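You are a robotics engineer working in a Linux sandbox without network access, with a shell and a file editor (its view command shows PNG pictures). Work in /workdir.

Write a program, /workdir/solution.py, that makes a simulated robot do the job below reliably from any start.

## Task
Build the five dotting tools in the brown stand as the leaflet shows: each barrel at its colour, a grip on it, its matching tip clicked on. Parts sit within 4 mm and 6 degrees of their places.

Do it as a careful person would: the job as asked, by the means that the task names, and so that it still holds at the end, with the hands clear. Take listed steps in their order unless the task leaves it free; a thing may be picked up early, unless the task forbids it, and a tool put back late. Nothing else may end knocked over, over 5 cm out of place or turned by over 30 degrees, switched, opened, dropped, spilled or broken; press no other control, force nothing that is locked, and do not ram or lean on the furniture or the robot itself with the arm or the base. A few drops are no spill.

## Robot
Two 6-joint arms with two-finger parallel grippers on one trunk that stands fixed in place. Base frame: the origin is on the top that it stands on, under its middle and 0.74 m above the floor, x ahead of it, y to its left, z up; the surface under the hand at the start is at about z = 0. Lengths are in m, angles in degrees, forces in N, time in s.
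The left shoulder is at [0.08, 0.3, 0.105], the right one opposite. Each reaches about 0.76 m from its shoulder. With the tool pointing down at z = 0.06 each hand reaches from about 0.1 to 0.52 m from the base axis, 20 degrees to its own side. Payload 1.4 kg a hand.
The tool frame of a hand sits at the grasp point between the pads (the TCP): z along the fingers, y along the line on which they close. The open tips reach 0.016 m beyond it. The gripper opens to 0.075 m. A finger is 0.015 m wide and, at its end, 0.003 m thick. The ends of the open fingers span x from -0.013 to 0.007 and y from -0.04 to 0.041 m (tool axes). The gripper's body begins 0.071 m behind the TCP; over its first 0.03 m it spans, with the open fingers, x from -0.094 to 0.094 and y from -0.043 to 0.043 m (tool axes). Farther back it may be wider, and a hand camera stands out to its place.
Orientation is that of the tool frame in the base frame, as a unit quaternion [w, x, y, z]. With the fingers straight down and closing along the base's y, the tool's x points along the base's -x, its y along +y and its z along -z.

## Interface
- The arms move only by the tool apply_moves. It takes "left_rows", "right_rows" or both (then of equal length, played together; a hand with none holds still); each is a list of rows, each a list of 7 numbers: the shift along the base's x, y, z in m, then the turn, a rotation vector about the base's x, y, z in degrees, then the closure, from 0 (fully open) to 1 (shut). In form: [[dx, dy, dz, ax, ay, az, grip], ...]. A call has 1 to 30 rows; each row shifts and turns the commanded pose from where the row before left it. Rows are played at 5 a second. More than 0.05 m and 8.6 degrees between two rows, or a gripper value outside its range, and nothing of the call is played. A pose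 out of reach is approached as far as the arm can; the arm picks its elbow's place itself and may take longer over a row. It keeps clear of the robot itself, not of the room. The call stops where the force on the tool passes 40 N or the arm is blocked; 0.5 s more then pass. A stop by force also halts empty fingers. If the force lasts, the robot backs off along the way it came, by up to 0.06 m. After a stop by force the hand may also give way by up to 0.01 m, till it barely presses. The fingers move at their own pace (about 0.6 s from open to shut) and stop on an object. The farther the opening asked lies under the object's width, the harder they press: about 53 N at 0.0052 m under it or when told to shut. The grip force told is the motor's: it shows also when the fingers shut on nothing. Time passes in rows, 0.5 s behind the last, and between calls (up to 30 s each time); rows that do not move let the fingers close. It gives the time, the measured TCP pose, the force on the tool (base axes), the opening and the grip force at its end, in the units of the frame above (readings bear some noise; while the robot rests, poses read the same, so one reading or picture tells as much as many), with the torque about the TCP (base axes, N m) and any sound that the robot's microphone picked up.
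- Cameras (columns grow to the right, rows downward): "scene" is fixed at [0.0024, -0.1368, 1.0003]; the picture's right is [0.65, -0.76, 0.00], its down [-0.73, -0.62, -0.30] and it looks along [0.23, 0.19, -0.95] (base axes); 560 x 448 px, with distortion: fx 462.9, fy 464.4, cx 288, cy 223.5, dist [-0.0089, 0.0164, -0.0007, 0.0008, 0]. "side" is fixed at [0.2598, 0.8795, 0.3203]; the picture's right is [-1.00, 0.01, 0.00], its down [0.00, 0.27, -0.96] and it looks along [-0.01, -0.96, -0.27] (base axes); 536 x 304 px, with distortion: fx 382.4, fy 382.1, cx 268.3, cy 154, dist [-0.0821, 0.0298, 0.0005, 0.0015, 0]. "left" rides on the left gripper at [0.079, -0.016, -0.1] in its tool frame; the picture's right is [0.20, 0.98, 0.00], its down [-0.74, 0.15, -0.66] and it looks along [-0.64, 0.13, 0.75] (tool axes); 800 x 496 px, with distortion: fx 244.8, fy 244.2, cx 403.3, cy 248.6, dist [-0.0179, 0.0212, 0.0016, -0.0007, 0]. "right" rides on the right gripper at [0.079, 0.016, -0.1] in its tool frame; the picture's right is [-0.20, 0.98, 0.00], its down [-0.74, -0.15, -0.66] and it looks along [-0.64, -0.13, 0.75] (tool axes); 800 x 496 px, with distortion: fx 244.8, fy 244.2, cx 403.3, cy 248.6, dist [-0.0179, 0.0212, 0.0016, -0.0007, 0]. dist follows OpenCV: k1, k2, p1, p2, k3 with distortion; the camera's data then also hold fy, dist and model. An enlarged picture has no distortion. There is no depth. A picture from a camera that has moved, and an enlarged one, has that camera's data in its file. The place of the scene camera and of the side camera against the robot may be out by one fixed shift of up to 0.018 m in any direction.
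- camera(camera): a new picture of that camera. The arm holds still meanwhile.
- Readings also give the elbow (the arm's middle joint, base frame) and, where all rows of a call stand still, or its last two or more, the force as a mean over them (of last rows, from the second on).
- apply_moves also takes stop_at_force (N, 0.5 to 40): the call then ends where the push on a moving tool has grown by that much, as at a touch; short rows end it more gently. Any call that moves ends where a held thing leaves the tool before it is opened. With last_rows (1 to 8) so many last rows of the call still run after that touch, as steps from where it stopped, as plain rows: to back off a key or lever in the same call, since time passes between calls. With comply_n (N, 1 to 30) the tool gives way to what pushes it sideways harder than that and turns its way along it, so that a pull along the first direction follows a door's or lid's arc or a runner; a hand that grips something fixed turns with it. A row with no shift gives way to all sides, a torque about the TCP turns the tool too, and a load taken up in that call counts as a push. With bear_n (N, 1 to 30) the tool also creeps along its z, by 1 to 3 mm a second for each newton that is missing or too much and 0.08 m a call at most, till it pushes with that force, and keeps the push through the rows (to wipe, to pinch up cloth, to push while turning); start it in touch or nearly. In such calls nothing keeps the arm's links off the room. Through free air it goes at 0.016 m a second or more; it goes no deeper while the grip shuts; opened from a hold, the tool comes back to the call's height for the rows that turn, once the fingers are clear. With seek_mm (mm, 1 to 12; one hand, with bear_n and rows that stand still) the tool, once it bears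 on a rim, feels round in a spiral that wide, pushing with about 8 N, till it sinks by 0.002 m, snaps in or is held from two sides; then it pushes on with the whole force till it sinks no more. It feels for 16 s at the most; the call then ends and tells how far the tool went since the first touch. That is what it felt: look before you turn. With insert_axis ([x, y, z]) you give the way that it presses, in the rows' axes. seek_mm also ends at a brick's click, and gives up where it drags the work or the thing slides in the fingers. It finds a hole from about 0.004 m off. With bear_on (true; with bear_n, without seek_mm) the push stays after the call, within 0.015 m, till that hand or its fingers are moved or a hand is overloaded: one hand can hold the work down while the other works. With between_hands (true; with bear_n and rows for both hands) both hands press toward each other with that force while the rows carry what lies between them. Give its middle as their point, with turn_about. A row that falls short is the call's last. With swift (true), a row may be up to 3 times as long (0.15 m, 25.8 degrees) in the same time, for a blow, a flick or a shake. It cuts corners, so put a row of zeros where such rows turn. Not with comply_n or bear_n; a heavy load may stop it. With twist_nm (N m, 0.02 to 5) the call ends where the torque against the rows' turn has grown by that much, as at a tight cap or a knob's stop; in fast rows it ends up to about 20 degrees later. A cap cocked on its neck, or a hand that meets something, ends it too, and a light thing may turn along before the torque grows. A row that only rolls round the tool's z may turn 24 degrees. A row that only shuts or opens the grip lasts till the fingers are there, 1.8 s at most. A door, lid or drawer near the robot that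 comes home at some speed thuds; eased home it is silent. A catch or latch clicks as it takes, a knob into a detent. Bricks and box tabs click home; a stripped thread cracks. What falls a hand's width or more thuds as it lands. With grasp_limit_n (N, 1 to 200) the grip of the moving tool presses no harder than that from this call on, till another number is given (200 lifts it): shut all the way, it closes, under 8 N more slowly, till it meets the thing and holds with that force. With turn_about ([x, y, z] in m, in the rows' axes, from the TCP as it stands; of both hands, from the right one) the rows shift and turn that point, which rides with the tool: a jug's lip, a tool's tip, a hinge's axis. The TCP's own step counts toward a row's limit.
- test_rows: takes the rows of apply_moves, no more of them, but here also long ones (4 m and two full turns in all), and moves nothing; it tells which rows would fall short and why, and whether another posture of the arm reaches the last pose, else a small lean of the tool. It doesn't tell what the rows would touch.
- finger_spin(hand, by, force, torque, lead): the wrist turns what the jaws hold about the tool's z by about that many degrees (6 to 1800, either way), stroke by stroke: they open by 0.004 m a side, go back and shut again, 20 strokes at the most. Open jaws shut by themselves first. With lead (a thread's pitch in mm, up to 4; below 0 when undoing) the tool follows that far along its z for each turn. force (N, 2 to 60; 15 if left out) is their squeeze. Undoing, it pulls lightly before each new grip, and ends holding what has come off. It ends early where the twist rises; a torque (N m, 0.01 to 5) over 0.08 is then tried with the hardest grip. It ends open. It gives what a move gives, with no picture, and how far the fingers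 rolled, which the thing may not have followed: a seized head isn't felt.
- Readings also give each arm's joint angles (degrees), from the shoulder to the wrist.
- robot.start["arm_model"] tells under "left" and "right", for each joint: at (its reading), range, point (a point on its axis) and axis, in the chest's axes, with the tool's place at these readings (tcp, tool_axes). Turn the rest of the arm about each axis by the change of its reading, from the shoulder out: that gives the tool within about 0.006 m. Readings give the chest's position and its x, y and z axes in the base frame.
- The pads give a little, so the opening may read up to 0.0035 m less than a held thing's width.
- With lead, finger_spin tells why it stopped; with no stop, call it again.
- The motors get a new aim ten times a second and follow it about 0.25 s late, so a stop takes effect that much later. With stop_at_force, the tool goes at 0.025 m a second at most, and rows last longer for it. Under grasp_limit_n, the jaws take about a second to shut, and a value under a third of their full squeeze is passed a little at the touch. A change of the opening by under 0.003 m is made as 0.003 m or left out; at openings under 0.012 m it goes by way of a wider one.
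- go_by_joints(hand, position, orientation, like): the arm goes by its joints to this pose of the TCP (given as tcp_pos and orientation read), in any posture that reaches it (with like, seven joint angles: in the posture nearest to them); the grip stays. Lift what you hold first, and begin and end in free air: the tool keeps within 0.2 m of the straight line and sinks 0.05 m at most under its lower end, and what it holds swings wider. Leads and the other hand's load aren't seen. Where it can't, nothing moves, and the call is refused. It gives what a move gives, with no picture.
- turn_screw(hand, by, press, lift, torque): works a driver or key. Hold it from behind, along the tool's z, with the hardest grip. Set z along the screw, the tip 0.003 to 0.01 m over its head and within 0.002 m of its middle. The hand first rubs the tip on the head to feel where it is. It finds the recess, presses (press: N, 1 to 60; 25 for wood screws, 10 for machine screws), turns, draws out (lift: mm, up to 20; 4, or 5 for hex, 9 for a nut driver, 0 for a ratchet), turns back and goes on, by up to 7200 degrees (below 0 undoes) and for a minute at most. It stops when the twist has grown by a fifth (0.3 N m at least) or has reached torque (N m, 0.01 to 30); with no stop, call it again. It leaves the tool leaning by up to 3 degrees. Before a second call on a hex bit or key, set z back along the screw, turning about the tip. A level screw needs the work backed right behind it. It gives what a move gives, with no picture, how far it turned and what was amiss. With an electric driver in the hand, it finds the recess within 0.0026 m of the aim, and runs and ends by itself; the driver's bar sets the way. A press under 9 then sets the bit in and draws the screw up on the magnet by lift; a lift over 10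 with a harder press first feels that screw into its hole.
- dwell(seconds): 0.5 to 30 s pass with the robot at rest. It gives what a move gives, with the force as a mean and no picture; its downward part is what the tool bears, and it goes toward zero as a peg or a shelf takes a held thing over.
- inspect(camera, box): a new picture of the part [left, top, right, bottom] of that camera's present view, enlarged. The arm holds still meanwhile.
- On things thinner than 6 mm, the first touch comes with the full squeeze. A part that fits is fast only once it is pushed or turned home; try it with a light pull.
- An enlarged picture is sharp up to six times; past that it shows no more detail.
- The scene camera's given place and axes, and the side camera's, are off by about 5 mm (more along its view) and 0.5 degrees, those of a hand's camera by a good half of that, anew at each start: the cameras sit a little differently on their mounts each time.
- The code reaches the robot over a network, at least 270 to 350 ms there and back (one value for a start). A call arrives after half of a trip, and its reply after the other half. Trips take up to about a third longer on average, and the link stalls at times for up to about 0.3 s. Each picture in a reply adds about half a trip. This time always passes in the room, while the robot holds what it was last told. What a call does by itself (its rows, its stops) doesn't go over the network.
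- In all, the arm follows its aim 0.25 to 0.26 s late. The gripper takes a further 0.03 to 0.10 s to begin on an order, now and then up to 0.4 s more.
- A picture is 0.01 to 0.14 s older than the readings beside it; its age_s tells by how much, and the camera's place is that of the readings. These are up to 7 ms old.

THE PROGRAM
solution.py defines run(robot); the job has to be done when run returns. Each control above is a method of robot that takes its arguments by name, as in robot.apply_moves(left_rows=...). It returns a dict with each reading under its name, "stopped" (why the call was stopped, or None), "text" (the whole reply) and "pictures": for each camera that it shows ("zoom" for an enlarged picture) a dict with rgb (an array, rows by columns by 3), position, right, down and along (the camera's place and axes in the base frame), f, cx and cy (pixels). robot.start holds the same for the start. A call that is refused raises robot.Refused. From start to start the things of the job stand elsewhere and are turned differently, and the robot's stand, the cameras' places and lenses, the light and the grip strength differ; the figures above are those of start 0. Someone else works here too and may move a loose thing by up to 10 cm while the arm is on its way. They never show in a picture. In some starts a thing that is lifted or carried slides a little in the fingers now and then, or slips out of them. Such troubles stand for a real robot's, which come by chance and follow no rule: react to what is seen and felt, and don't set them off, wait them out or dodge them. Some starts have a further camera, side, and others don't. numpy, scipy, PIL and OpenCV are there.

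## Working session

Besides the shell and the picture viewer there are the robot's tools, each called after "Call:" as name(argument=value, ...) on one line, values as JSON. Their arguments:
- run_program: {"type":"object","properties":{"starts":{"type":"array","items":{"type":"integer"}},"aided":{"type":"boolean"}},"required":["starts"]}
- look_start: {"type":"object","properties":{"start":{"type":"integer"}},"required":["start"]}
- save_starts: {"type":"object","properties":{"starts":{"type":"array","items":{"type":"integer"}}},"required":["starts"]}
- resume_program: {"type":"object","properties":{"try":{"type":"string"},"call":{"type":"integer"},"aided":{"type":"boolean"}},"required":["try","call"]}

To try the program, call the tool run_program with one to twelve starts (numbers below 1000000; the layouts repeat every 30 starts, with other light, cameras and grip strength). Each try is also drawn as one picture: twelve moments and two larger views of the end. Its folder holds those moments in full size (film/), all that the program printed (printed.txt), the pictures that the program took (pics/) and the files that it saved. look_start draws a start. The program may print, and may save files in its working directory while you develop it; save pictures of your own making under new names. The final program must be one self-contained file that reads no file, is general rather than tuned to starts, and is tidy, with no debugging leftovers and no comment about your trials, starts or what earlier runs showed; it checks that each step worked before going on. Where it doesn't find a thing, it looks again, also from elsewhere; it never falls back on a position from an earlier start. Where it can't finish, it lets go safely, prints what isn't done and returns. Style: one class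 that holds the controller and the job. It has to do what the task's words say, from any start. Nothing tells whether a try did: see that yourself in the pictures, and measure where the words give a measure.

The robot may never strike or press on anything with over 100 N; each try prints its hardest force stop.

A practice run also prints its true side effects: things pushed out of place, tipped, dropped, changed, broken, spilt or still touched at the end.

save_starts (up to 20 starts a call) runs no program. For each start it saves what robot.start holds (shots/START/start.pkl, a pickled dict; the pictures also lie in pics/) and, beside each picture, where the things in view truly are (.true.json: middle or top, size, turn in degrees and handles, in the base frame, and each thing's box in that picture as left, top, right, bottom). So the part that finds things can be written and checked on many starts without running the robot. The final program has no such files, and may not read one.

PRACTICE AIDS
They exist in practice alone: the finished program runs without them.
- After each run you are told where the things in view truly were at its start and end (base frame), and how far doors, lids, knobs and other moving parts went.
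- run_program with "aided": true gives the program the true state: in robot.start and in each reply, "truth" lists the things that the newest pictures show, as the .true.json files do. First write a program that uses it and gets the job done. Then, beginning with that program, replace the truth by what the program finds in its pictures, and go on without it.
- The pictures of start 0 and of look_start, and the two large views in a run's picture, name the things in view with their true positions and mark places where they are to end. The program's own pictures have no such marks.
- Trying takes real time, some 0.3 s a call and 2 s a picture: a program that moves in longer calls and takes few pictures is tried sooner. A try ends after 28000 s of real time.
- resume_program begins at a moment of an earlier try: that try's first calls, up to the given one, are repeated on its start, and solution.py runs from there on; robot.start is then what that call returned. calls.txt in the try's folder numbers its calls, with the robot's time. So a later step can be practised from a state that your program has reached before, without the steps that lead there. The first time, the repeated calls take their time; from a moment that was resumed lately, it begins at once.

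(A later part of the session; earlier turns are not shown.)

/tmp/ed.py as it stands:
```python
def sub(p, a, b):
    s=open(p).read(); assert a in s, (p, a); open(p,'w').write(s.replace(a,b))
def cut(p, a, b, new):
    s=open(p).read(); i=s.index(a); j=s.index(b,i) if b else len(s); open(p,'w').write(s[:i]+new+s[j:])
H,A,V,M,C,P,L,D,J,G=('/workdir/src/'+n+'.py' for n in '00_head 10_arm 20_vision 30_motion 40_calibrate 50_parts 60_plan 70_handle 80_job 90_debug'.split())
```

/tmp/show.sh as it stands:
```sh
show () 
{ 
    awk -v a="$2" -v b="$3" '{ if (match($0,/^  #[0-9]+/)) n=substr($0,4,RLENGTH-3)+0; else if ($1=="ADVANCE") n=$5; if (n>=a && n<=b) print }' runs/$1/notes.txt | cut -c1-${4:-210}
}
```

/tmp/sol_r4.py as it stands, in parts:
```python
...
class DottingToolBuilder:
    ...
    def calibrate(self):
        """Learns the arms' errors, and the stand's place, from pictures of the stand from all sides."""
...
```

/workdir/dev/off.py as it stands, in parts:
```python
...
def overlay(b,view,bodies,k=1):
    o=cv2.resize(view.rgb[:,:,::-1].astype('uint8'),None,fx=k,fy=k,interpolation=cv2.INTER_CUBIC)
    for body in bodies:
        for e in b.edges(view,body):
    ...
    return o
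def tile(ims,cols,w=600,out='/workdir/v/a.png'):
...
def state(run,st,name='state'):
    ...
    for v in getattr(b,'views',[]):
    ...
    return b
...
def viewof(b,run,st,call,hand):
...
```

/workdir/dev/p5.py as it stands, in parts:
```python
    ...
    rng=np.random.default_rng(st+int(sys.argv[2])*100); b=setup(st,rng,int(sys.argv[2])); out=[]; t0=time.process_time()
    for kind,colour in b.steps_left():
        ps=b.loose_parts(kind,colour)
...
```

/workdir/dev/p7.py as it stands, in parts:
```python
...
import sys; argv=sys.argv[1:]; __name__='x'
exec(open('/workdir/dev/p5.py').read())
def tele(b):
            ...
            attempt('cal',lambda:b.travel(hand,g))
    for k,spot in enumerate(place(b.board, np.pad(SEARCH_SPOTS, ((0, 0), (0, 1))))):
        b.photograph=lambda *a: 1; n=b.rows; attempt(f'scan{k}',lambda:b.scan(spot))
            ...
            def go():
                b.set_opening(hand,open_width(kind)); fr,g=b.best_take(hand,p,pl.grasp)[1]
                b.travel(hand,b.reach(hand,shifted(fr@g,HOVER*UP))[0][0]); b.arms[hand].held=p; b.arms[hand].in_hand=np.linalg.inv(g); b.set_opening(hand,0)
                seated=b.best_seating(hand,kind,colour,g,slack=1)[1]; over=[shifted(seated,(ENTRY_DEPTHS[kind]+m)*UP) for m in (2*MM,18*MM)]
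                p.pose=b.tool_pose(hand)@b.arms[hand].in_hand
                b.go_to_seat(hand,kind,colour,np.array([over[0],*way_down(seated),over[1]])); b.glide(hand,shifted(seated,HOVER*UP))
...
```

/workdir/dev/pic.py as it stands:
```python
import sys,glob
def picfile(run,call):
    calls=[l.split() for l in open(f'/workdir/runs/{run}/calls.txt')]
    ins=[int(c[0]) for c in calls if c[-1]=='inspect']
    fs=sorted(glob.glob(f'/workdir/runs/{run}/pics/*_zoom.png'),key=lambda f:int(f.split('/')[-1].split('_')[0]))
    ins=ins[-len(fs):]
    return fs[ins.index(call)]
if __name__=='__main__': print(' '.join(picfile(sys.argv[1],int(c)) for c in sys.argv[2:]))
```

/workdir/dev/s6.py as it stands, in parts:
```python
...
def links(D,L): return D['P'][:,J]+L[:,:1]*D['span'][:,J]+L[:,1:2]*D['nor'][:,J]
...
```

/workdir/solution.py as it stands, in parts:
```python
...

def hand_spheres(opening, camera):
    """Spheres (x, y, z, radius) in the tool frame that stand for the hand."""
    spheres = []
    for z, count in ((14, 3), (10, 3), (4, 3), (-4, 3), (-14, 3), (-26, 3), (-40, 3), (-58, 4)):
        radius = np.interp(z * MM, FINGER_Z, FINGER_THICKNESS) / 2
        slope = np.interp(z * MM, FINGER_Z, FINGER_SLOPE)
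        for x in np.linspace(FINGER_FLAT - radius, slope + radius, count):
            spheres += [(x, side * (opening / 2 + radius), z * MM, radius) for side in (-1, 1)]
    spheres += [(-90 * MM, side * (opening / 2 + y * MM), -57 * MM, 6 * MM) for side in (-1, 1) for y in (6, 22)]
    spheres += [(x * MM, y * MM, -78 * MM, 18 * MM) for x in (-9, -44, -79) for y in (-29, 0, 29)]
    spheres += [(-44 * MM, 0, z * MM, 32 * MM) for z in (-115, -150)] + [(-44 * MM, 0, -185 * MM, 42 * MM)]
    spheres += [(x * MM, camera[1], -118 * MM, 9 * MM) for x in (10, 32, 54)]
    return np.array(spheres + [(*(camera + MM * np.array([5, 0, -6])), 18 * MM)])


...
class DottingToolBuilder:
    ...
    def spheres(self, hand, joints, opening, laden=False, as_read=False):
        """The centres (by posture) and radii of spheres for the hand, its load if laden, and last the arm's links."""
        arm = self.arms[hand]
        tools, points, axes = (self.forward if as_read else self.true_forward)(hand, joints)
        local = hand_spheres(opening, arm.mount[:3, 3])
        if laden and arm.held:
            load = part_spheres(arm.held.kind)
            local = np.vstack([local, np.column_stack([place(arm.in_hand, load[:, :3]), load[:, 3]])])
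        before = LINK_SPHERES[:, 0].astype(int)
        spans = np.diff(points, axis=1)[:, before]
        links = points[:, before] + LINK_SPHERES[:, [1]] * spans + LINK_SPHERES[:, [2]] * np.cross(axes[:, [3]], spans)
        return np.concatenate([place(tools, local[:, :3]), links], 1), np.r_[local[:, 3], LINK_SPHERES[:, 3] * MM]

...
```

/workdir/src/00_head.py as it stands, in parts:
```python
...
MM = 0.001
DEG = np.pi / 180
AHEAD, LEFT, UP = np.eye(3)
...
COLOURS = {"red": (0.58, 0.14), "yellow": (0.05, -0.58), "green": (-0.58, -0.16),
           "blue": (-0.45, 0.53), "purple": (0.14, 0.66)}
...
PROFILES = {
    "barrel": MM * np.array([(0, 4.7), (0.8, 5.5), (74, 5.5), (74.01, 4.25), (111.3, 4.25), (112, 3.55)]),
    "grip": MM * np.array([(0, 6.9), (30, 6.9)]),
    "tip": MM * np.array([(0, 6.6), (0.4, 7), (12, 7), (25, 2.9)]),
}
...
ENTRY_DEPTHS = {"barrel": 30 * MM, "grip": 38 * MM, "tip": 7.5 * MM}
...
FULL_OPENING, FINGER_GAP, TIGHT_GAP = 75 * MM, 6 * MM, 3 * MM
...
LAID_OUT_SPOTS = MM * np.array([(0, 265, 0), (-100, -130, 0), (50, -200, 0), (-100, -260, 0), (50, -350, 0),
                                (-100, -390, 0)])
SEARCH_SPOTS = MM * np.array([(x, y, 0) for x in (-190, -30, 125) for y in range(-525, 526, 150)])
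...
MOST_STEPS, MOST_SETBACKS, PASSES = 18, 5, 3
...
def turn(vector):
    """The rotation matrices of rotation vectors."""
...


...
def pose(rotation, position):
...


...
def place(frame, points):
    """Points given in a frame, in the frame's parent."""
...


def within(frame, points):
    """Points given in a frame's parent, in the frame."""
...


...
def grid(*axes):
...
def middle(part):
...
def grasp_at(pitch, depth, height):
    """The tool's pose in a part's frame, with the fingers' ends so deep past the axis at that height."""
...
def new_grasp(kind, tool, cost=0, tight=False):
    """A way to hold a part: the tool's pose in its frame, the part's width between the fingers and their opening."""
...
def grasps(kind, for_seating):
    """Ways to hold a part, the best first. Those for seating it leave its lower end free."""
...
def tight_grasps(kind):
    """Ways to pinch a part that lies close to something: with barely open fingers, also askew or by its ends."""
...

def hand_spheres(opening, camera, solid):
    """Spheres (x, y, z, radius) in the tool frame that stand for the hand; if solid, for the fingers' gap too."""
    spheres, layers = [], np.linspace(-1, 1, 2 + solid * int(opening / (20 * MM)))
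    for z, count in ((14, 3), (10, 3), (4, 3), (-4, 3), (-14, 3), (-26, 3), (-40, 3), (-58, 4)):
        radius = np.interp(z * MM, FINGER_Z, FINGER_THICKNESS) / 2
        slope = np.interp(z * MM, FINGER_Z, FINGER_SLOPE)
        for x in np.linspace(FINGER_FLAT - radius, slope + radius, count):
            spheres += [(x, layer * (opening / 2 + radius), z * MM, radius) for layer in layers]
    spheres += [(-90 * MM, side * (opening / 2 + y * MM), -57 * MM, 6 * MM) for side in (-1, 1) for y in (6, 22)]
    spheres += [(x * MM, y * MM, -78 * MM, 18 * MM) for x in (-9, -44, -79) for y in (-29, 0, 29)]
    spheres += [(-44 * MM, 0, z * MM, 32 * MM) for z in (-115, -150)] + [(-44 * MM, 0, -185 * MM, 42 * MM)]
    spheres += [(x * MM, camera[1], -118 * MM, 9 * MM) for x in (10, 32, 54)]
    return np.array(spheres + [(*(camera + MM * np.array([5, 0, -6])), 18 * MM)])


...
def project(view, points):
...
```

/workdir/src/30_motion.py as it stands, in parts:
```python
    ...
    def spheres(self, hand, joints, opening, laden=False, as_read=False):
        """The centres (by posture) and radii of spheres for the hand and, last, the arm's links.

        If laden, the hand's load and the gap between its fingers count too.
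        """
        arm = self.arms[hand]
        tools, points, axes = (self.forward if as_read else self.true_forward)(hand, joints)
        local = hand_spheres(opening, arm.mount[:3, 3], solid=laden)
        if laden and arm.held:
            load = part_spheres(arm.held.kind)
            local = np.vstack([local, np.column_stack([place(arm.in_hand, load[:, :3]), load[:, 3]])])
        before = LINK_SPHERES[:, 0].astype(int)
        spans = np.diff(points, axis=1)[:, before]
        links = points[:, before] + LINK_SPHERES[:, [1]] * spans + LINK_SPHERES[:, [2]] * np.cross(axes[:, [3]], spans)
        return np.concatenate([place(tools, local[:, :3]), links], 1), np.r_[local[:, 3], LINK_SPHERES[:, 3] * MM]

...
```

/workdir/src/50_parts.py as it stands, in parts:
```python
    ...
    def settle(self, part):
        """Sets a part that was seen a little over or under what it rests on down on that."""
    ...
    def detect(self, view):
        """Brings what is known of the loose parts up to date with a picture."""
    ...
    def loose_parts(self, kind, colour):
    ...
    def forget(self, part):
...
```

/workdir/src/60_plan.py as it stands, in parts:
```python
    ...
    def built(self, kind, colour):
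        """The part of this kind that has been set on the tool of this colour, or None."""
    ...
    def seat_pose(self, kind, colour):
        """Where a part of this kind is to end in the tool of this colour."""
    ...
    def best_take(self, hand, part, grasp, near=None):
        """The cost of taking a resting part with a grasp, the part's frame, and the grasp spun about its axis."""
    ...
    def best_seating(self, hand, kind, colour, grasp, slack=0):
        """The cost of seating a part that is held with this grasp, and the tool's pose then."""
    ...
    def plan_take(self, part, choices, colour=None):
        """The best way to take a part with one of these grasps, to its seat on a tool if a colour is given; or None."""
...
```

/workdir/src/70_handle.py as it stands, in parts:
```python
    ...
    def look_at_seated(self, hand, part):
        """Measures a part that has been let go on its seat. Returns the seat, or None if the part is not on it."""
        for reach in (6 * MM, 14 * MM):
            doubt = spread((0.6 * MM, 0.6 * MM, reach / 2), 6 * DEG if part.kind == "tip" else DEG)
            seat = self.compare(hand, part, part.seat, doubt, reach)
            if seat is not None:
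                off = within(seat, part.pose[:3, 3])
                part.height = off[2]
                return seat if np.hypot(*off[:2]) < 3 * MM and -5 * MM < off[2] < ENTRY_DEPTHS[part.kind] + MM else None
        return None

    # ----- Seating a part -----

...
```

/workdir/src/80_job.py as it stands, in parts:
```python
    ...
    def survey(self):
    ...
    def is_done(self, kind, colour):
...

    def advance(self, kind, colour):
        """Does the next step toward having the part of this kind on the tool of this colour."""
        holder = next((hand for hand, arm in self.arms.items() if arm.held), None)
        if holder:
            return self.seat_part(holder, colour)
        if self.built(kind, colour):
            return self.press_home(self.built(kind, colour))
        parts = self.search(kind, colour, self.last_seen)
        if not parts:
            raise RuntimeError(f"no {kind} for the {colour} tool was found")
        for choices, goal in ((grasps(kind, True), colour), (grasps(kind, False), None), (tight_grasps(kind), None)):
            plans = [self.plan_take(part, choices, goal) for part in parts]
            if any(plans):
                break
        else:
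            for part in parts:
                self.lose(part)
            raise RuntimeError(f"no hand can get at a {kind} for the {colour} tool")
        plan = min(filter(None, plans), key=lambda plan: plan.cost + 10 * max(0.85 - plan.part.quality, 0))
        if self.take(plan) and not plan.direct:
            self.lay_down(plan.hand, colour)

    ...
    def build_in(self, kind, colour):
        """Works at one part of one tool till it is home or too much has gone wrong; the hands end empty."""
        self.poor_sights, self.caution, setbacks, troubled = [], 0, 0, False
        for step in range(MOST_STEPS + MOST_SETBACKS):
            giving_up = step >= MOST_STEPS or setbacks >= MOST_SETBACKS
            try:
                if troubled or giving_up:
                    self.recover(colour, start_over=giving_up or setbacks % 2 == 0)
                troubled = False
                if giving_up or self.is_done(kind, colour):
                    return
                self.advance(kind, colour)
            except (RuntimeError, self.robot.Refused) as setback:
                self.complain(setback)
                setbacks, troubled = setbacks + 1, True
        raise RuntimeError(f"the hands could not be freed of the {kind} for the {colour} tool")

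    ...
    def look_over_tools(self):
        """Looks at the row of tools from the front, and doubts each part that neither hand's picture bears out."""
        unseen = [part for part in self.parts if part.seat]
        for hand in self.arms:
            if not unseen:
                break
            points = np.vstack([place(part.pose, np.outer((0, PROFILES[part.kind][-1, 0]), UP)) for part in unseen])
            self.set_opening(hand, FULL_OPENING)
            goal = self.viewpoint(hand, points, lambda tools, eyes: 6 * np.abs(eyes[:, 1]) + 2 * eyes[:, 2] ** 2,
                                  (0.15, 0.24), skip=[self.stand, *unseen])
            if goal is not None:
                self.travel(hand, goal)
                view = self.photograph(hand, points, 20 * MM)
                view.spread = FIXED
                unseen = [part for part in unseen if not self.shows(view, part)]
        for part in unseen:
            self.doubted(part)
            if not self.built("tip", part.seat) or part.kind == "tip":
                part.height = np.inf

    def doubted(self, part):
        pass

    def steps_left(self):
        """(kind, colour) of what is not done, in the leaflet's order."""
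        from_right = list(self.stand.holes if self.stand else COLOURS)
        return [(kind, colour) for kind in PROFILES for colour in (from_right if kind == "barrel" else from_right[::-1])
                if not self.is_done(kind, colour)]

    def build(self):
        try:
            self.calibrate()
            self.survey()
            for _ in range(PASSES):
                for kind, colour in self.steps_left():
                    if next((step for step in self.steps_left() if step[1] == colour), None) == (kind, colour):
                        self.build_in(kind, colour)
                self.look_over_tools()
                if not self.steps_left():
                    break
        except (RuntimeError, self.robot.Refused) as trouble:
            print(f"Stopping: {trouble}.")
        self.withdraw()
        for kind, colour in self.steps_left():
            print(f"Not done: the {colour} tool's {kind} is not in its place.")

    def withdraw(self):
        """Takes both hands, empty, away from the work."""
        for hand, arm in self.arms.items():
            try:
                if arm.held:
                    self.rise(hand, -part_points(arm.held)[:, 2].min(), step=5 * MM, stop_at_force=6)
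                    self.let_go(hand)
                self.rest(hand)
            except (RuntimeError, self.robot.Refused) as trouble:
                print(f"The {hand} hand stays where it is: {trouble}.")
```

View /workdir/v/a.png

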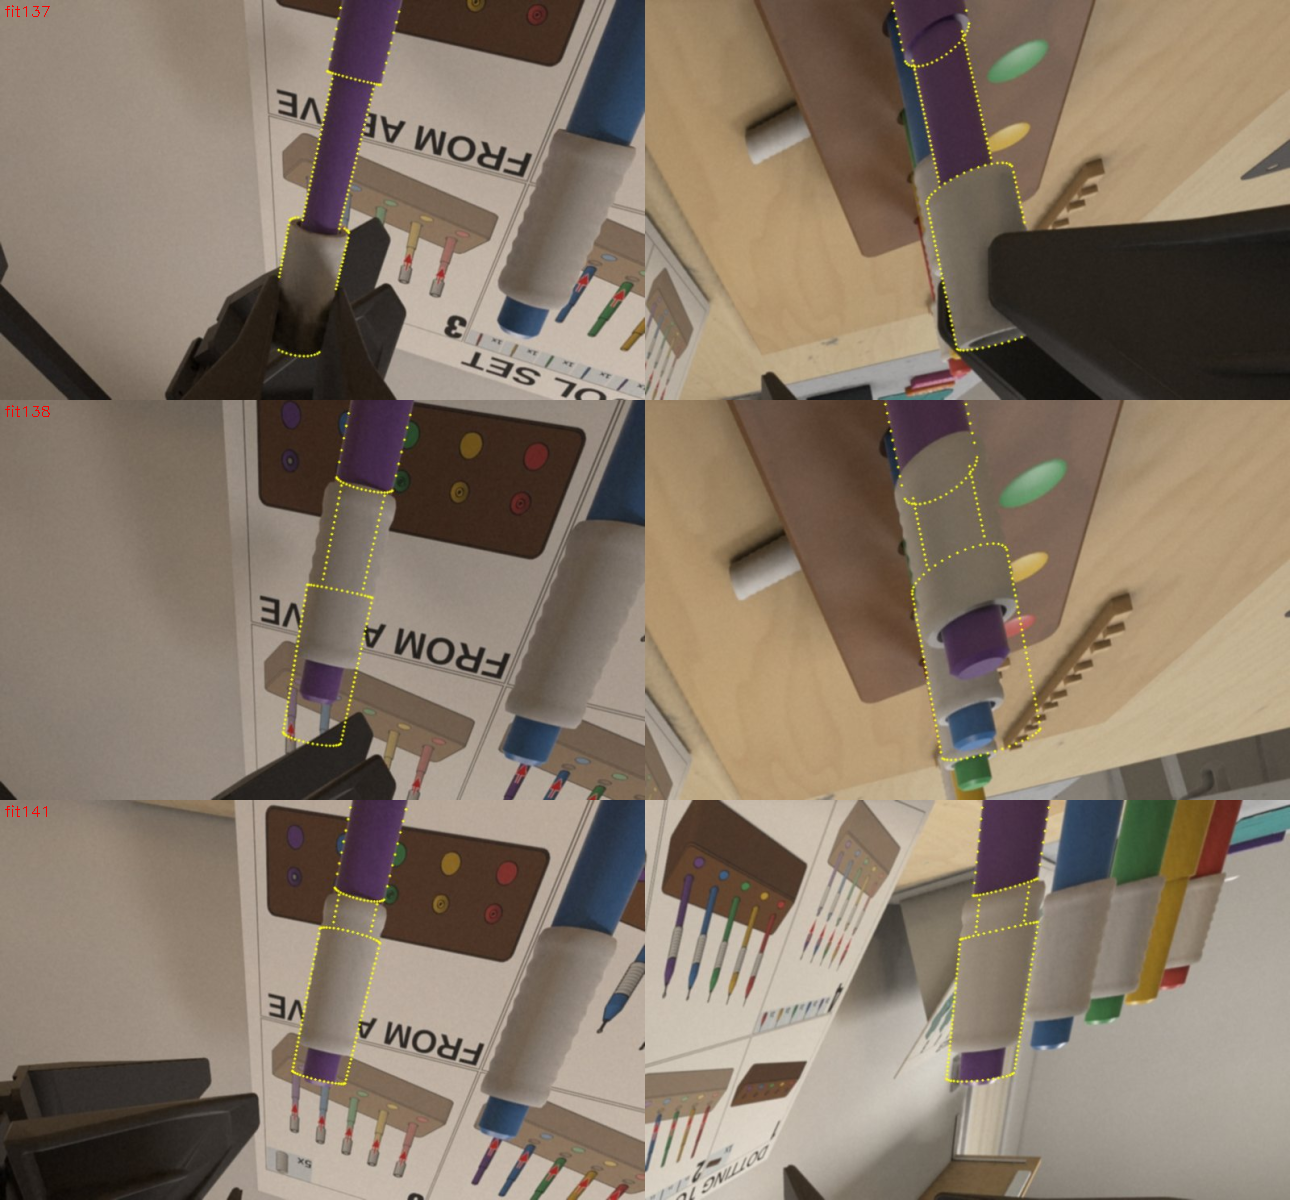

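```bash
cd /workdir; cat > /tmp/e2.py <<'EOF'
exec(open('/tmp/ed.py').read())
sub(D,'''                return seat if np.hypot(*off[:2]) < 3 * MM and -5 * MM < off[2] < ENTRY_DEPTHS[part.kind] + MM else None
        return None
''','''                return seat if np.hypot(*off[:2]) < 3 * MM and -5 * MM < off[2] < ENTRY_DEPTHS[part.kind] + MM else None
            part.pose = self.seat_pose(part.kind, part.seat)
        return None
''')
sub(D,'''        """Measures a part that has been let go on its seat. Returns the seat, or None if the part is not on it."""
''','''        """Measures a part where it was let go, or else where it would drop to. Returns its seat, if it is on that."""
''')
sub(J,'''    def advance(self, kind, colour):''','''    def is_due(self, kind, colour):
        """Whether a part is not home, though those under it are, and no part over it bars its way."""
        kinds = list(PROFILES)
        under, over = kinds[:kinds.index(kind)], kinds[kinds.index(kind) + 1:]
        barred = not self.built(kind, colour) and any(self.built(other, colour) for other in over)
        return not barred and not self.is_done(kind, colour) and all(self.is_done(other, colour) for other in under)

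    def advance(self, kind, colour):''')
sub(J,"if giving_up or self.is_done(kind, colour):","if giving_up or not self.is_due(kind, colour):")
cut(J,'''        for part in unseen:
            self.doubted(part)''','    def withdraw(','''        for part in unseen:
            self.doubted(part)
            part.height = np.inf

    def doubted(self, part):
        pass

    def steps(self, kinds=PROFILES):
        """(kind, colour) of each part of these kinds, in the leaflet's order."""
        from_right = list(self.stand.holes if self.stand else COLOURS)
        return [(kind, colour) for kind in kinds for colour in (from_right if kind == "barrel" else from_right[::-1])]

    def build_stage(self, kinds):
        """Builds in what is due of these kinds and looks the tools over, again while something is left."""
        for _ in range(PASSES):
            for kind, colour in self.steps(kinds):
                self.build_in(kind, colour)
            self.look_over_tools()
            if not any(self.is_due(*step) for step in self.steps(kinds)):
                break

    def build(self):
        try:
            self.calibrate()
            self.survey()
            for count in range(1, len(PROFILES) + 1):
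                self.build_stage(list(PROFILES)[:count])
        except (RuntimeError, self.robot.Refused) as trouble:
            print(f"Stopping: {trouble}.")
        self.withdraw()
        for kind, colour in self.steps():
            if not self.is_done(kind, colour):
                print(f"Not done: the {colour} tool's {kind} is not in its place.")

''')
for f in ('dev/p7.py','dev/p5.py'):
    sub(f,'b.steps_left()','b.steps()')
sub('dev/p7.py','place(b.board, np.pad(SEARCH_SPOTS, ((0, 0), (0, 1))))','place(b.board, np.vstack([LAID_OUT_SPOTS,SEARCH_SPOTS]))')
sub('dev/p7.py','b.best_seating(hand,kind,colour,g,slack=1)','b.best_seating(hand,kind,colour,new_grasp(kind,g),slack=1)')
EOF
python3 /tmp/e2.py; . /tmp/show.sh; show 026_start18 805 822 170; echo; show 026_start18 1074 1090 170
```

```text
  #805 t=1754.0 l n=3 d=[  2.3  -0.5 -21.5] w=[-0.2  0.2  0.3] g=0.65 {'stop_at_force': 12} p [308.9 219.4  20.9] dr [-0.1  0.2  0.3] F [0.2, 1.1, 1.6] o 0.0257 0.0   
  #806 t=1755.3 l n=1 d=[0. 0. 0.] w=[0. 0. 0.] g=1.00  p [308.9 219.5  20.8] dr [0. 0. 0.] F [-0.1, 0.5, -0.4] o 0.0127 59.4   
  #807 t=1757.0 l n=4 d=[-0.1  0.  55. ] w=[-0. -0. -0.] g=1.00  p [309.6 218.7  75.1] dr [ 0.  -0.  -0.1] F [-0.7, -0.5, -1.2] o 0.0127 60.4   
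    fit133 pics [808] ['tip'] support [[0.85]] [ 0.81 -0.24  0.04] [-0.16 -0.83 -0.  ] 0.1s
  in hand: pitch 39.1 depth 4.1 (5.0) height 9.5 (10.5)
ADVANCE tip yellow call 808
  #809 t=1760.7 l n=9 d=[   7.5 -142.6   88.1] w=[  1.7  -1.5 -23.1] g=0.74  p [316.6  77.2 164.2] dr [ -0.5  -1.1 -22.9] F [-0.8, 2.0, -1.7] o 0.0197 0.0  {'heard': 'thu
DROP yellow tip row 8 of 10 at [311.87  72.26 169.37]
  #810 t=1761.9 l n=1 d=[0. 0. 0.] w=[0. 0. 0.] g=1.00  p [316.5  77.3 163.7] dr [-0.   0.   0.1] F [-0.3, 0.4, 1.2] o 0.0 45.7   
SETBACK 810 the yellow tip slipped out of the fingers
  #811 t=1763.2 l n=1 d=[0. 0. 0.] w=[0. 0. 0.] g=0.84  p [316.5  77.3 163.7] dr [ 0.  -0.  -0.1] F [0.7, -0.7, 0.0] o 0.012 0.0   
  #812 t=1768.2 l n=20 d=[-93.4  -9.    7.3] w=[  72.4  -17.4 -121.1] g=0.84  p [223.1  68.7 170.1] dr [  65.6  -23.5 -123.3] F [0.0, 1.8, -0.9] o 0.012 0.1   
    fit134 pics [813] ['stand'] support [[1.0]] [ 0.04  0.05 -0.47] [-0.01 -0.01 -0.02] 0.3s
  #814 t=1770.6 l n=1 d=[0. 0. 0.] w=[0. 0. 0.] g=0.00  p [223.1  68.7 170.6] dr [-0.1  0.  -0.2] F [0.2, -0.2, -0.5] o 0.0749 0.0   
  #815 t=1774.2 l n=13 d=[ 94.9  21.2 -59.4] w=[-15.6  18.   86.6] g=0.00  p [318.2  89.4 112. ] dr [-15.1  16.5  86.6] F [-2.7, 3.1, -1.2] o 0.0749 0.1   
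  detect pic 816 yet:0.99 ret:0.99 grt:0.60 whg:0.99 whg:0.97 whg:1.00 grb:0.83 pub:0.95 blt:1.00 put:0.92
    truly yellow ball tip [141.  94. -35.] tilt 103 yaw -99.0
ADVANCE tip yellow call 816
TAKE right yellow tip [397.62 103.7   15.26] [ 0.93 -0.22 -0.29] cost 3.93 grasp pitch 118 STAGED
  #817 t=1780.1 r n=1 d=[0. 0. 0.] w=[0. 0. 0.] g=0.65  p [ 330.2 -333.7  230.8] dr [-0.1 -0.  -0.1] F [0.4, -0.2, 0.1] o 0.0262 0.1   
  #818 t=1784.3 l n=16 d=[ 14.7 239.2 103.9] w=[-12.2 -24.7  91.2] g=0.00  p [332.9 329.  215.8] dr [-18.3 -19.7  91.4] F [-0.6, -1.5, -1.6] o 0.0749 0.2   
  #819 t=1788.8 r n=18 d=[  52.7  449.  -134.1] w=[ 16.8  19.  -11.7] g=0.65  p [382.1 116.5  96.8] dr [ 17.2  18.4 -12.4] F [-4.4, -4.8, -2.3] o 0.0262 0.1   
  detect pic 820 yet:0.99 ret:0.99 grt:0.60 whg:0.99 whg:0.97 whg:1.00 grb:0.83 pub:0.95 blt:1.00 put:0.92
    truly yellow ball tip [141.  94. -35.] tilt 103 yaw -99.0
  #821 t=1792.8 r n=3 d=[  1.3  -0.6 -34.9] w=[-0.2 -0.1 -0.2] g=0.65 {'stop_at_force': 15} p [383.  115.1  60.7] dr [-0.2  0.3 -0.2] F [2.9, 3.8, 1.3] o 0.0262 0.1   
    fit135 pics [822] ['tip'] support [[0.79]] [ 0.92 -0.97 -1.97] [-0.44 -1.96  0.85] 0.1s

  #1074 t=2362.5 l n=1 d=[0. 0. 0.] w=[0. 0. 0.] g=0.73  p [355.8 139.4 127.6] dr [ 0.1 -0.7  0.2] F [1.2, -0.1, 1.0] o 0.0199 0.0   
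  #1075 t=2367.9 l n=21 d=[ 39.9  37.8 -43.8] w=[-51.6  15.6 114.3] g=0.73  p [395.8 177.2  82.5] dr [-29.1  -2.  122. ] F [-0.4, -0.2, 0.1] o 0.0199 0.0   
  detect pic 1076 grb:0.90 blt:0.92 whg:0.86 ret:0.93 whg:1.00 put:0.98
  REPLAN
ADVANCE barrel green call 1076
SETBACK 1076 no hand can get at a barrel for the green tool
  #1077 t=2379.9 l n=25 d=[-193.8 -138.    79.3] w=[  34.8  -38.3 -155.7] g=0.73  p [202.2  38.5 160.5] dr [  23.4   -5.7 -160.9] F [0.7, -1.4, 0.1] o 0.0199 0.0   
  #1079 t=2386.8 l n=26 d=[130.9 290.1  55.5] w=[-60.8  -1.2 177.6] g=0.73  p [331.9 328.8 216.3] dr [  66.6   -2.8 -159.3] F [-0.6, -0.6, -1.4] o 0.0199 0.0   
  #1080 t=2392.1 r n=21 d=[-48.9 105.3 -24. ] w=[-107.3  -31.    78.7] g=0.73  p [224.5  59.3 158.7] dr [-98.  -47.4  81.3] F [-0.2, 3.3, 0.9] o 0.0204 0.0   
  #1082 t=2398.6 r n=24 d=[ 105.  -391.6   70.8] w=[  63.9   -4.5 -160. ] g=0.73  p [ 329.5 -332.8  229.1] dr [  76.7   -0.7 -153.9] F [0.5, 0.4, -0.1] o 0.0204 0.1   
  #1083 t=2403.9 l n=22 d=[ -90.7 -181.6  -47.9] w=[  55.5   15.3 -150.7] g=0.73  p [241.6 147.2 168.8] dr [  60.    12.8 -148.7] F [0.8, -0.3, -0.3] o 0.0199 0.1   
    fit187 pics [1084] ['stand'] support [[0.97]] [ 0.25  0.1  -0.02] [-0.05  0.16 -0.06] 0.3s
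  #1085 t=2406.5 l n=1 d=[0. 0. 0.] w=[0. 0. 0.] g=0.00  p [241.8 147.7 168.5] dr [ 0.2 -0.2 -0.1] F [1.0, -0.2, 0.2] o 0.0749 0.1   
  #1086 t=2409.8 l n=11 d=[140.7  20.4 -39. ] w=[-15.6  10.8  56.9] g=0.00  p [381.8 168.7 129.7] dr [-10.8   9.8  57.5] F [-2.6, 1.3, -1.2] o 0.0749 0.1   
  detect pic 1087 grb:0.96 blt:0.92 whg:0.86 ret:0.89 whg:1.00 put:0.98
ADVANCE barrel green call 1087
SETBACK 1087 no hand can get at a barrel for the green tool
  #1088 t=2418.8 l n=12 d=[-126.3  -83.6   40.1] w=[  3.8  -3.9 -72. ] g=0.00  p [256.9  84.9 169. ] dr [  2.2  -4.  -71.4] F [0.6, -1.4, 0.7] o 0.0749 0.0   
    fit188 pics [1089] ['stand'] support [[0.99]] [0.4  0.08 0.02] [-0.03  0.21  0.02] 0.3s
  #1090 t=2422.5 l n=8 d=[117.3  90.5 -38.9] w=[ 1.6 -1.3 47.3] g=0.00  p [373.1 174.5 130.5] dr [ 2.  -1.2 47. ] F [-2.9, 1.3, -1.7] o 0.0749 0.0   
  detect pic 1091 grb:0.96 blt:0.98 whg:0.86 ret:0.89 whg:1.00 put:0.98
```

```bash
cd /workdir; cat dev/s2.py; python3 dev/s2.py 026_start18 | head -40
```

```text
import sys,glob,pickle,numpy as np
run=sys.argv[1]; last=None
for f in sorted(glob.glob(f'/workdir/runs/{run}/st*.pkl'),key=lambda f:int(f.split('/st')[-1][:-4])):
    d=pickle.load(open(f,'rb')); P=d['stand'].pose; v=np.array([P[0,3]*1000,P[1,3]*1000,np.degrees(np.arctan2(P[1,0],P[0,0]))])
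    if last is None or np.abs(v-last).max()>2.5: print(d['n'],v.round(1)); last=v
45 [2.639e+02 8.200e+00 2.000e-01]
656 [295.5  11.5 -15. ]
816 [305.8  45.1 -14.4]
1087 [246.4  90.3 -74.4]
1668 [269.8  29.2 -55. ]
1752 [263.5  20.4 -55.4]
1776 [272.1  25.8 -54.7]
```

```bash
cd /workdir; ls runs/026_start18 | grep -v -E "^fit|^st[0-9]"; ls runs/026_start18/pics | tail -5; python3 - <<'EOF'
import json
L=[json.loads(l) for l in open('/workdir/runs/026_start18/log.jsonl')] if __import__('os').path.exists('/workdir/runs/026_start18/log.jsonl') else []
print(len(L))
EOF
. /tmp/show.sh; show 026_start18 776 804 170 | grep -v truly
```

```text
calls.txt
film
film.png
notes.txt
pics
printed.txt
solution.py
987_zoom.png
995_zoom.json
995_zoom.png
997_zoom.json
997_zoom.png
0
  #777 t=1696.0 r n=16 d=[  73.  -327.5   16.6] w=[-20.6  28.  -28.4] g=0.00  p [ 330.3 -333.2  230.7] dr [-11.8  35.3 -24.5] F [-0.8, 1.8, -0.1] o 0.0749 0.0   
  #778 t=1700.9 l n=20 d=[-77.5 -21.2 -28.6] w=[  65.2  -18.2 -127.8] g=0.65  p [217.1  53.1 161.5] dr [  59.9  -20.2 -129.5] F [-0.2, 1.0, -1.0] o 0.0257 0.1   
    fit129 pics [779] ['stand'] support [[0.99]] [-0.03  0.05 -0.22] [-0.02 -0.   -0.02] 0.3s
  #780 t=1703.5 l n=1 d=[0. 0. 0.] w=[0. 0. 0.] g=0.00  p [217.3  53.3 161.4] dr [ 0.   0.  -0.1] F [0.4, 0.2, -0.1] o 0.0746 0.1   
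  #781 t=1705.3 l n=4 d=[ 55.2  22.3 -58. ] w=[-0.1  2.9 12.7] g=0.00  p [272.3  76.8 104.8] dr [-0.1  2.5 12.4] F [-0.8, -0.8, 1.5] o 0.0746 0.1   
  detect pic 782 yet:0.62 ret:0.96 grt:0.60 whg:0.99 whg:0.97 whg:1.00 grb:0.95 pub:0.95 blt:1.00 put:0.92
ADVANCE tip yellow call 782
TAKE left yellow tip [300.91  56.34  55.42] [ 0.96  0.16 -0.22] cost 4.16 grasp pitch 118 STAGED
  #783 t=1711.4 l n=1 d=[0. 0. 0.] w=[0. 0. 0.] g=0.65  p [272.1  76.4 104. ] dr [0.  0.3 0.3] F [-0.5, 0.2, 0.0] o 0.0259 0.0   
  #784 t=1712.9 l n=3 d=[ 27.4 -12.7  14.5] w=[-1.1  3.8 -3.1] g=0.65  p [300.   63.9 117.9] dr [-1.2  3.5 -2.9] F [-1.3, 1.0, -0.9] o 0.0259 0.1   
  detect pic 785 yet:0.62 ret:0.96 grt:0.60 whg:0.99 whg:0.97 whg:1.00 grb:0.95 pub:0.95 blt:1.00 put:0.92
  #786 t=1716.9 l n=3 d=[ -0.5  -0.3 -34.4] w=[ 0.2  0.3 -0.2] g=0.65 {'stop_at_force': 15} p [299.2  63.3  84.6] dr [ 0.4  0.2 -0.5] F [0.3, -1.6, 1.4] o 0.0259 0.0   
    fit130 pics [787] ['tip'] support [[0.58]] [ 1.48 -0.77 -0.05] [-0.08  0.38  3.8 ] 0.1s
  #788 t=1719.3 l n=3 d=[  1.8  -0.1 -20.8] w=[-0.2  0.4  4.1] g=0.65 {'stop_at_force': 12} p [301.2  61.9  62.7] dr [-0.4  0.8  3.8] F [0.0, 0.7, 1.5] o 0.0259 0.1   
  #789 t=1720.5 l n=1 d=[-0.2  1.3  1.1] w=[ 0.2 -0.4  0.3] g=0.65 {'stop_at_force': 12} p [301.1  63.7  63.6] dr [ 0.3 -0.1  0.5] F [0.4, 0.4, -0.3] o 0.0259 0.0   
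  #790 t=1721.7 l n=1 d=[0. 0. 0.] w=[0. 0. 0.] g=1.00  p [301.   63.6  63.6] dr [ 0.   0.  -0.1] F [-0.4, -0.1, -0.6] o 0.0127 60.6   
  #791 t=1723.5 l n=4 d=[-0.1  0.2 55. ] w=[-0.  0. -0.] g=1.00  p [302.   63.6 117. ] dr [0. 0. 0.] F [0.3, 0.2, -0.3] o 0.0127 59.8   
    fit131 pics [792] ['tip'] support [[0.18]] [-1.14 -0.28  0.34] [ 0.3  -1.27 -0.04] 0.1s
  in hand: pitch 116.5 depth 5.5 (5.0) height 9.1 (8.0)
  #793 t=1727.2 l n=9 d=[ 11.3 155.6 -37.4] w=[ 1.   0.1 46.6] g=1.00  p [312.7 220.3  80.9] dr [ 0.6  0.1 46.9] F [-0.1, 0.1, -0.1] o 0.0127 60.3   
  #794 t=1728.7 l n=3 d=[  0.7  -1.2 -44.3] w=[ 0.  -0.2 -0.3] g=1.00  p [313.5 219.2  37.4] dr [ 0.   0.  -0.2] F [-0.3, -0.2, 0.9] o 0.0127 59.9   
  #795 t=1730.3 l n=4 d=[ -0.1  -0.1 -12.8] w=[ 0.  -0.2 -0.1] g=1.00 {'stop_at_force': 10} p [313.4 221.7  35.1] dr [ 1.  -1.   0.2] F [0.8, 0.1, -0.8] o 0.0127 60.7 sto
  #796 t=1731.6 l n=1 d=[0. 0. 0.] w=[0. 0. 0.] g=0.65  p [311.4 222.1  35.9] dr [ 0.3  0.5 -0.2] F [-0.1, 1.0, -0.9] o 0.0257 0.0   
  #797 t=1733.4 l n=4 d=[-0.1  0.1 55. ] w=[-0. -0. -0.] g=0.65  p [313.1 219.4  89.6] dr [-0.8 -0.4 -0.1] F [0.2, 1.1, -1.1] o 0.0257 0.0   
ADVANCE tip yellow call 797
TAKE left yellow tip [313.29 221.09  26.08] [ 0.49  0.85 -0.19] cost 0.49 grasp pitch 72 direct
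  #798 t=1734.6 l n=1 d=[0. 0. 0.] w=[0. 0. 0.] g=0.65  p [313.3 219.3  89.5] dr [0. 0. 0.] F [0.4, -0.2, -1.0] o 0.0257 0.0   
  #799 t=1741.1 l n=27 d=[6.1 3.9 6.7] w=[ -7.4  33.7 177.8] g=0.65  p [319.  221.9  96. ] dr [ -17.   -20.3 -177.9] F [-3.5, -1.4, -0.2] o 0.0257 0.1   
  detect pic 800 yet:0.94 ret:0.96 grt:0.60 whg:0.99 whg:0.97 whg:1.00 grb:0.95 pub:0.95 blt:1.00 put:0.92
  REPLAN
ADVANCE tip yellow call 800
TAKE left yellow tip [308.79 216.54  21.21] [ 0. -0.  1.] cost 1.29 grasp pitch 40 direct
  #801 t=1746.9 l n=16 d=[-12.6  -1.3 -18.8] w=[ 13.4 -77.5 -66.3] g=0.65  p [306.4 221.   77.9] dr [ 23.7 -70.2 -70.1] F [1.2, 0.1, 0.6] o 0.0257 0.2   
  detect pic 802 yet:0.90 grt:0.60 whg:0.99 whg:0.97 whg:1.00 grb:0.83 pub:0.95 blt:1.00 put:0.92
  #803 t=1751.6 l n=3 d=[  1.   -1.2 -35.8] w=[ 0.4 -0.1 -0.3] g=0.65 {'stop_at_force': 15} p [306.4 219.8  42.6] dr [ 0.5 -0.3 -0.7] F [0.4, 0.7, 1.0] o 0.0257 0.0   
    fit132 pics [804] ['tip'] support [[0.88]] [ 1.24 -0.53 -1.03] [ 0.01  0.   -0.01] 0.1s
```

```bash
cd /workdir; cat > /tmp/e3.py <<'EOF'
exec(open('/tmp/ed.py').read())
sub(H,'''def hand_spheres(opening, camera, solid):
    """Spheres (x, y, z, radius) in the tool frame that stand for the hand; if solid, for the fingers' gap too."""
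    spheres, layers = [], np.linspace(-1, 1, 2 + solid * int(opening / (20 * MM)))
''','''def hand_spheres(opening, camera):
    """Spheres (x, y, z, radius) in the tool frame that stand for the hand and the gap between its fingers."""
    spheres, layers = [], np.linspace(-1, 1, 2 + int(opening / (15 * MM)))
''')
sub(M,'''        """The centres (by posture) and radii of spheres for the hand and, last, the arm's links.

        If laden, the hand's load and the gap between its fingers count too.
        """
''','''        """The centres (by posture) and radii of spheres for the hand, its load if laden, and last the arm's links."""
''')
sub(M,"hand_spheres(opening, arm.mount[:3, 3], solid=laden)","hand_spheres(opening, arm.mount[:3, 3])")
EOF
python3 /tmp/e3.py; (timeout 550 python3 dev/p7.py 0 6 10 16 > /tmp/o1 2>&1 &  timeout 550 python3 dev/p7.py 3 15 21 27 > /tmp/o2 2>&1; wait); cat /tmp/o1 /tmp/o2
```

```text
0 ['Spurplegrip', 'Syellowtip', 'Sbluetip', 'Spurpletip'] 1000 rows 21s
6 [] 1173 rows 23s
10 ['Syellowtip'] 1226 rows 33s
16 [] 1275 rows 28s
3 [] 1279 rows 24s
15 [] 1276 rows 26s
21 ['Sgreentip', 'Sbluetip'] 1224 rows 23s
27 ['Sgreentip'] 1215 rows 22s
```

```bash
cd /workdir; cat > /tmp/g4.py <<'EOF'
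exec(open('/workdir/dev/off.py').read())
for run,st,name,colour in (('026',21,'st1339','blue'),('026',18,'st981','blue'),('026',20,'st1368','green'),('026',17,'st1512','blue'),('026',17,'st1670','blue'),('026',21,'st1438','purple'),('026',23,'st767','red')):
    try: b=state(run,st,name)
    except Exception as e: print(e); continue
    for p in b.loose_parts('tip',colour):
        r=[]
        for ch,g in ((grasps('tip',True),colour),(grasps('tip',False),None),(tight_grasps('tip'),None)):
            pl=b.plan_take(p,ch,g); r.append(pl and (pl.hand,round(pl.cost,1)))
        print(st,name,middle(p)*1000,within(b.board,middle(p))*1000,p.pose[:3,2],p.quality,r)
EOF
python3 /tmp/g4.py; for a in "21 1335 1339" "18 977 981" "20 1364 1368" "17 1508 1512" "17 1666 1670" "21 1434 1438" "23 763 767"; do set -- $a; . /tmp/show.sh; show 026_start$1 $2 $3 | grep truly | tail -1; done
```

```text
21 st1339 [510.28   3.08   1.05] [ 196.08 -106.28  -47.42] [ 0.24  0.96 -0.17] 0.9204545454545454 [None, None, None]
18 st981 [459.59  54.06   6.38] [195.86  45.22 -42.19] [ 0.41 -0.88 -0.24] 0.9609375 [None, None, None]
20 st1368 [510.45 119.75  -1.5 ] [196.91   9.42 -50.08] [ 0.04 -0.98 -0.2 ] 0.8941579786213961 [None, None, None]
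[Errno 2] No such file or directory: '/workdir/runs/026_start17/st1512.pkl'
17 st1670 [460.89  85.82   1.22] [196.82  27.43 -47.24] [-0.3  -0.93 -0.24] 1.0 [None, None, None]
21 st1438 [302.24  52.1   55.34] [-12.09 -57.59   6.7 ] [-0.65  0.73 -0.22] 0.9310760538328373 [None, None, None]
23 st767 [309.56 187.61  15.36] [ 45.35  78.16 -33.24] [ 0.85 -0.48 -0.23] 0.6580257794362807 [None, None, None]
    truly blue ball tip [ 197. -100.  -43.] tilt 101 yaw -178.0
    truly blue ball tip [199.  38. -44.] tilt 101 yaw -159.0
    truly green ball tip [198.  -0. -44.] tilt 102 yaw -155.0
    truly blue ball tip [190.  35. -41.] tilt 91 yaw 174.0
    truly purple ball tip [-17. -54.   6.] tilt 100 yaw 38.0
```

```bash
cd /workdir; cat > /tmp/g4.py <<'EOF'
exec(open('/workdir/dev/off.py').read())
ims=[]
for run,st,call,colour in (('026',21,1339,'blue'),('026',18,981,'blue'),('026',20,1368,'green'),('026',17,1670,'blue'),('026',21,1438,'purple'),('026',23,767,'red')):
    b=state(run,st,f'st{call}'); hand=None
    for l in open(f'/workdir/runs/{run}_start{st}/notes.txt'):
        w=l.split()
        if w and w[0].startswith('#'):
            if int(w[0][1:])>call: break
            hand={'l':'left','r':'right'}[w[2]]
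        if w and w[0]=='detect' and int(w[2])<=call: last=int(w[2]),hand
    for p in b.loose_parts('tip',colour): b.forget(p)
    v=viewof(b,run,st,*last); b.detect(v)
    for p in b.loose_parts('tip',colour):
        r=[]
        for ch,g in ((grasps('tip',True),colour),(grasps('tip',False),None),(tight_grasps('tip'),None)):
            pl=b.plan_take(p,ch,g); r.append(pl and (pl.hand,round(pl.cost,1)))
        print(st,last,middle(p)*1000,within(b.board,middle(p))*1000,p.pose[:3,2],p.quality,r)
        o=overlay(b,v,[p],3); c=(project(v,middle(p))*3).astype(int); o=np.pad(o,((400,400),(400,400),(0,0))); ims.append(o[c[1]+400-186:c[1]+400+186,c[0]+100:c[0]+700])
tile(ims,3,500)
EOF
python3 /tmp/g4.py
```

```text
21 (1339, 'left') [510.28   3.08   6.44] [ 196.07 -106.28  -42.04] [ 0.24  0.96 -0.17] 0.9204545454545454 [None, None, None]
18 (981, 'left') [459.59  54.06   6.38] [195.86  45.22 -42.19] [ 0.41 -0.88 -0.24] 0.9609375 [None, None, None]
20 (1368, 'left') [510.43 119.58   6.52] [196.88   9.25 -42.06] [ 0.04 -0.98 -0.17] 0.883828460492871 [None, None, None]
21 (1438, 'right') [302.24  52.1   55.34] [-12.09 -57.59   6.7 ] [-0.65  0.73 -0.22] 0.9310760538328373 [None, None, None]
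```

View /workdir/v/a.png

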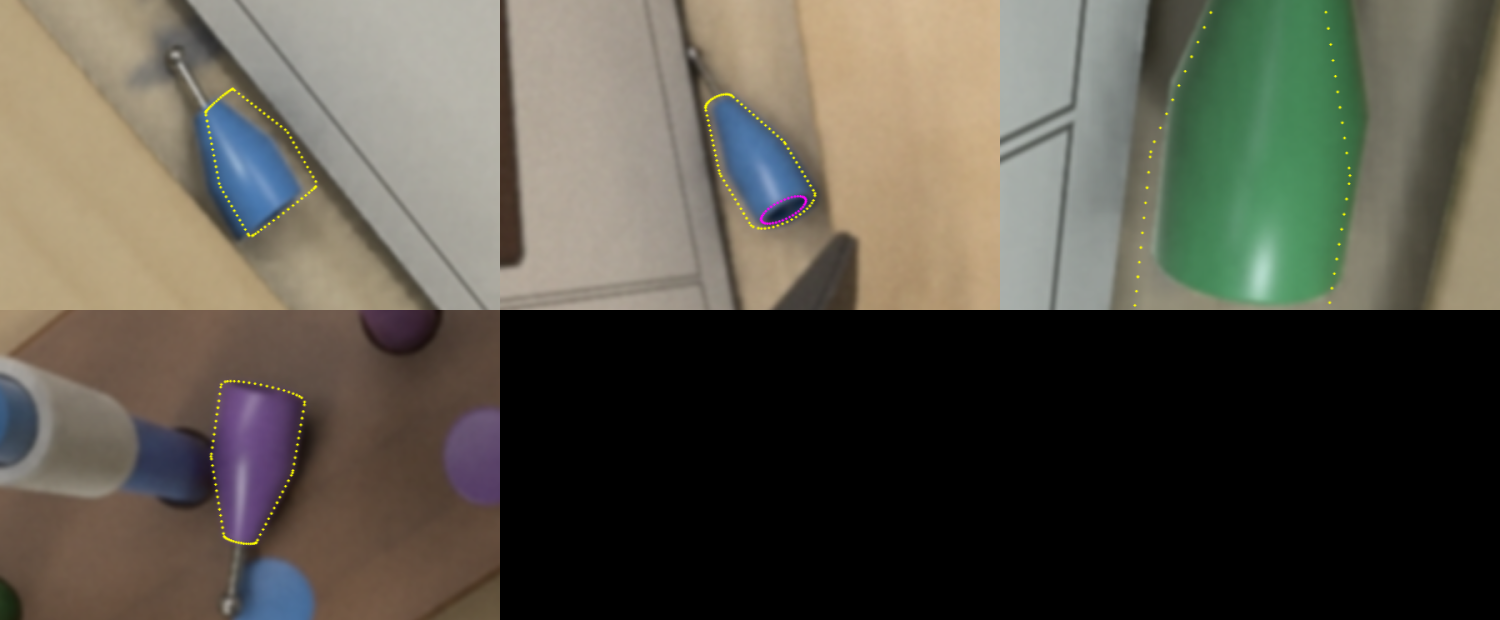

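```bash
cd /workdir; cat > /tmp/g5.py <<'EOF'
exec(open('/workdir/dev/off.py').read())
def gs(kind,pitches,skews,depths,heights,gap):
    out=[]
    for pitch,skew,depth,height in zip(*grid(pitches,skews,depths,heights)):
        tool = grasp_at(np.array(pitch * DEG), depth * MM, height * MM) @ pose(turn(skew * DEG * UP), 0 * UP)
        g=new_grasp(kind,tool,0,True); g.opening+=2*(gap*MM-TIGHT_GAP); g.tag=(pitch,skew,depth,height); out.append(g)
    return out
for run,st,call,colour in (('026',21,1339,'blue'),('026',18,981,'blue'),('026',20,1368,'green'),('026',17,1670,'blue'),('026',21,1438,'purple')):
    b=state(run,st,f'st{call}'); p=b.loose_parts('tip',colour)[0]; b.settle(p); print(st,middle(p)*1000,p.pose[:3,2])
    for gap in (3,2):
        r=[]
        for g in gs('tip',(90,-90,103,-103,77,-77,118,-118),(0,15,-15),(3,1.5,0.5),(8,4,0),gap):
            c=min(b.best_take(h,p,g)[0] for h in b.arms)
            if c<np.inf: r.append((round(c,1),[float(x) for x in g.tag]))
        print('  gap',gap,len(r),[(float(a),c) for a,c in sorted(r)[:8]])
EOF
python3 /tmp/g5.py
```

```text
21 [510.28   3.08   6.44] [ 0.24  0.96 -0.17]
  gap 3 0 []
  gap 2 0 []
18 [459.59  54.06   6.38] [ 0.41 -0.88 -0.24]
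  gap 3 3 [(1.9, [118.0, 15.0, 0.5, 0.0]), (2.3, [118.0, 0.0, 0.5, 0.0]), (2.9, [118.0, 15.0, 1.5, 0.0])]
  gap 2 5 [(2.0, [118.0, 15.0, 0.5, 0.0]), (2.3, [118.0, 0.0, 0.5, 0.0]), (3.0, [118.0, 15.0, 1.5, 0.0]), (3.1, [118.0, 15.0, 0.5, 4.0]), (3.9, [-77.0, 0.0, 0.5, 8.0])]
20 [510.45 119.75   6.47] [ 0.04 -0.98 -0.2 ]
  gap 3 11 [(3.1, [-103.0, 0.0, 0.5, 4.0]), (3.2, [-103.0, 0.0, 0.5, 0.0]), (3.2, [-103.0, 0.0, 1.5, 0.0]), (3.2, [103.0, 0.0, 0.5, 4.0]), (3.3, [103.0, 0.0, 0.5, 0.0]), (3.3, [103.0, 0.0, 1.5, 0.0]), (3.3, [118.0, 0.0, 0.5, 0.0]), (3.5, [-118.0, 0.0, 0.5, 0.0])]
  gap 2 48 [(2.0, [-103.0, 0.0, 0.5, 0.0]), (2.1, [103.0, 0.0, 0.5, 0.0]), (2.2, [-103.0, 0.0, 0.5, 4.0]), (2.2, [103.0, 0.0, 0.5, 4.0]), (2.3, [-103.0, 0.0, 1.5, 0.0]), (2.3, [103.0, 0.0, 1.5, 0.0]), (2.3, [118.0, 0.0, 0.5, 0.0]), (2.5, [-118.0, 0.0, 0.5, 0.0])]
17 [460.89  85.82   6.3 ] [-0.3  -0.93 -0.24]
  gap 3 19 [(3.4, [-90.0, 0.0, 0.5, 0.0]), (3.6, [-90.0, 0.0, 0.5, 4.0]), (3.7, [-77.0, 0.0, 0.5, 4.0]), (3.9, [-103.0, 0.0, 0.5, 4.0]), (4.1, [-77.0, 0.0, 1.5, 8.0]), (4.1, [-77.0, 15.0, 0.5, 0.0]), (4.2, [-77.0, 0.0, 0.5, 0.0]), (4.4, [-77.0, 0.0, 0.5, 8.0])]
  gap 2 30 [(2.9, [-77.0, 0.0, 0.5, 4.0]), (3.0, [-90.0, 0.0, 0.5, 0.0]), (3.0, [-77.0, 0.0, 0.5, 8.0]), (3.1, [-90.0, 0.0, 0.5, 4.0]), (3.2, [-77.0, 0.0, 1.5, 8.0]), (3.4, [-103.0, 0.0, 0.5, 4.0]), (3.4, [-77.0, 15.0, 0.5, 0.0]), (3.5, [-90.0, 0.0, 0.5, 8.0])]
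21 [302.24  52.1   55.34] [-0.65  0.73 -0.22]
  gap 3 0 []
  gap 2 0 []
```

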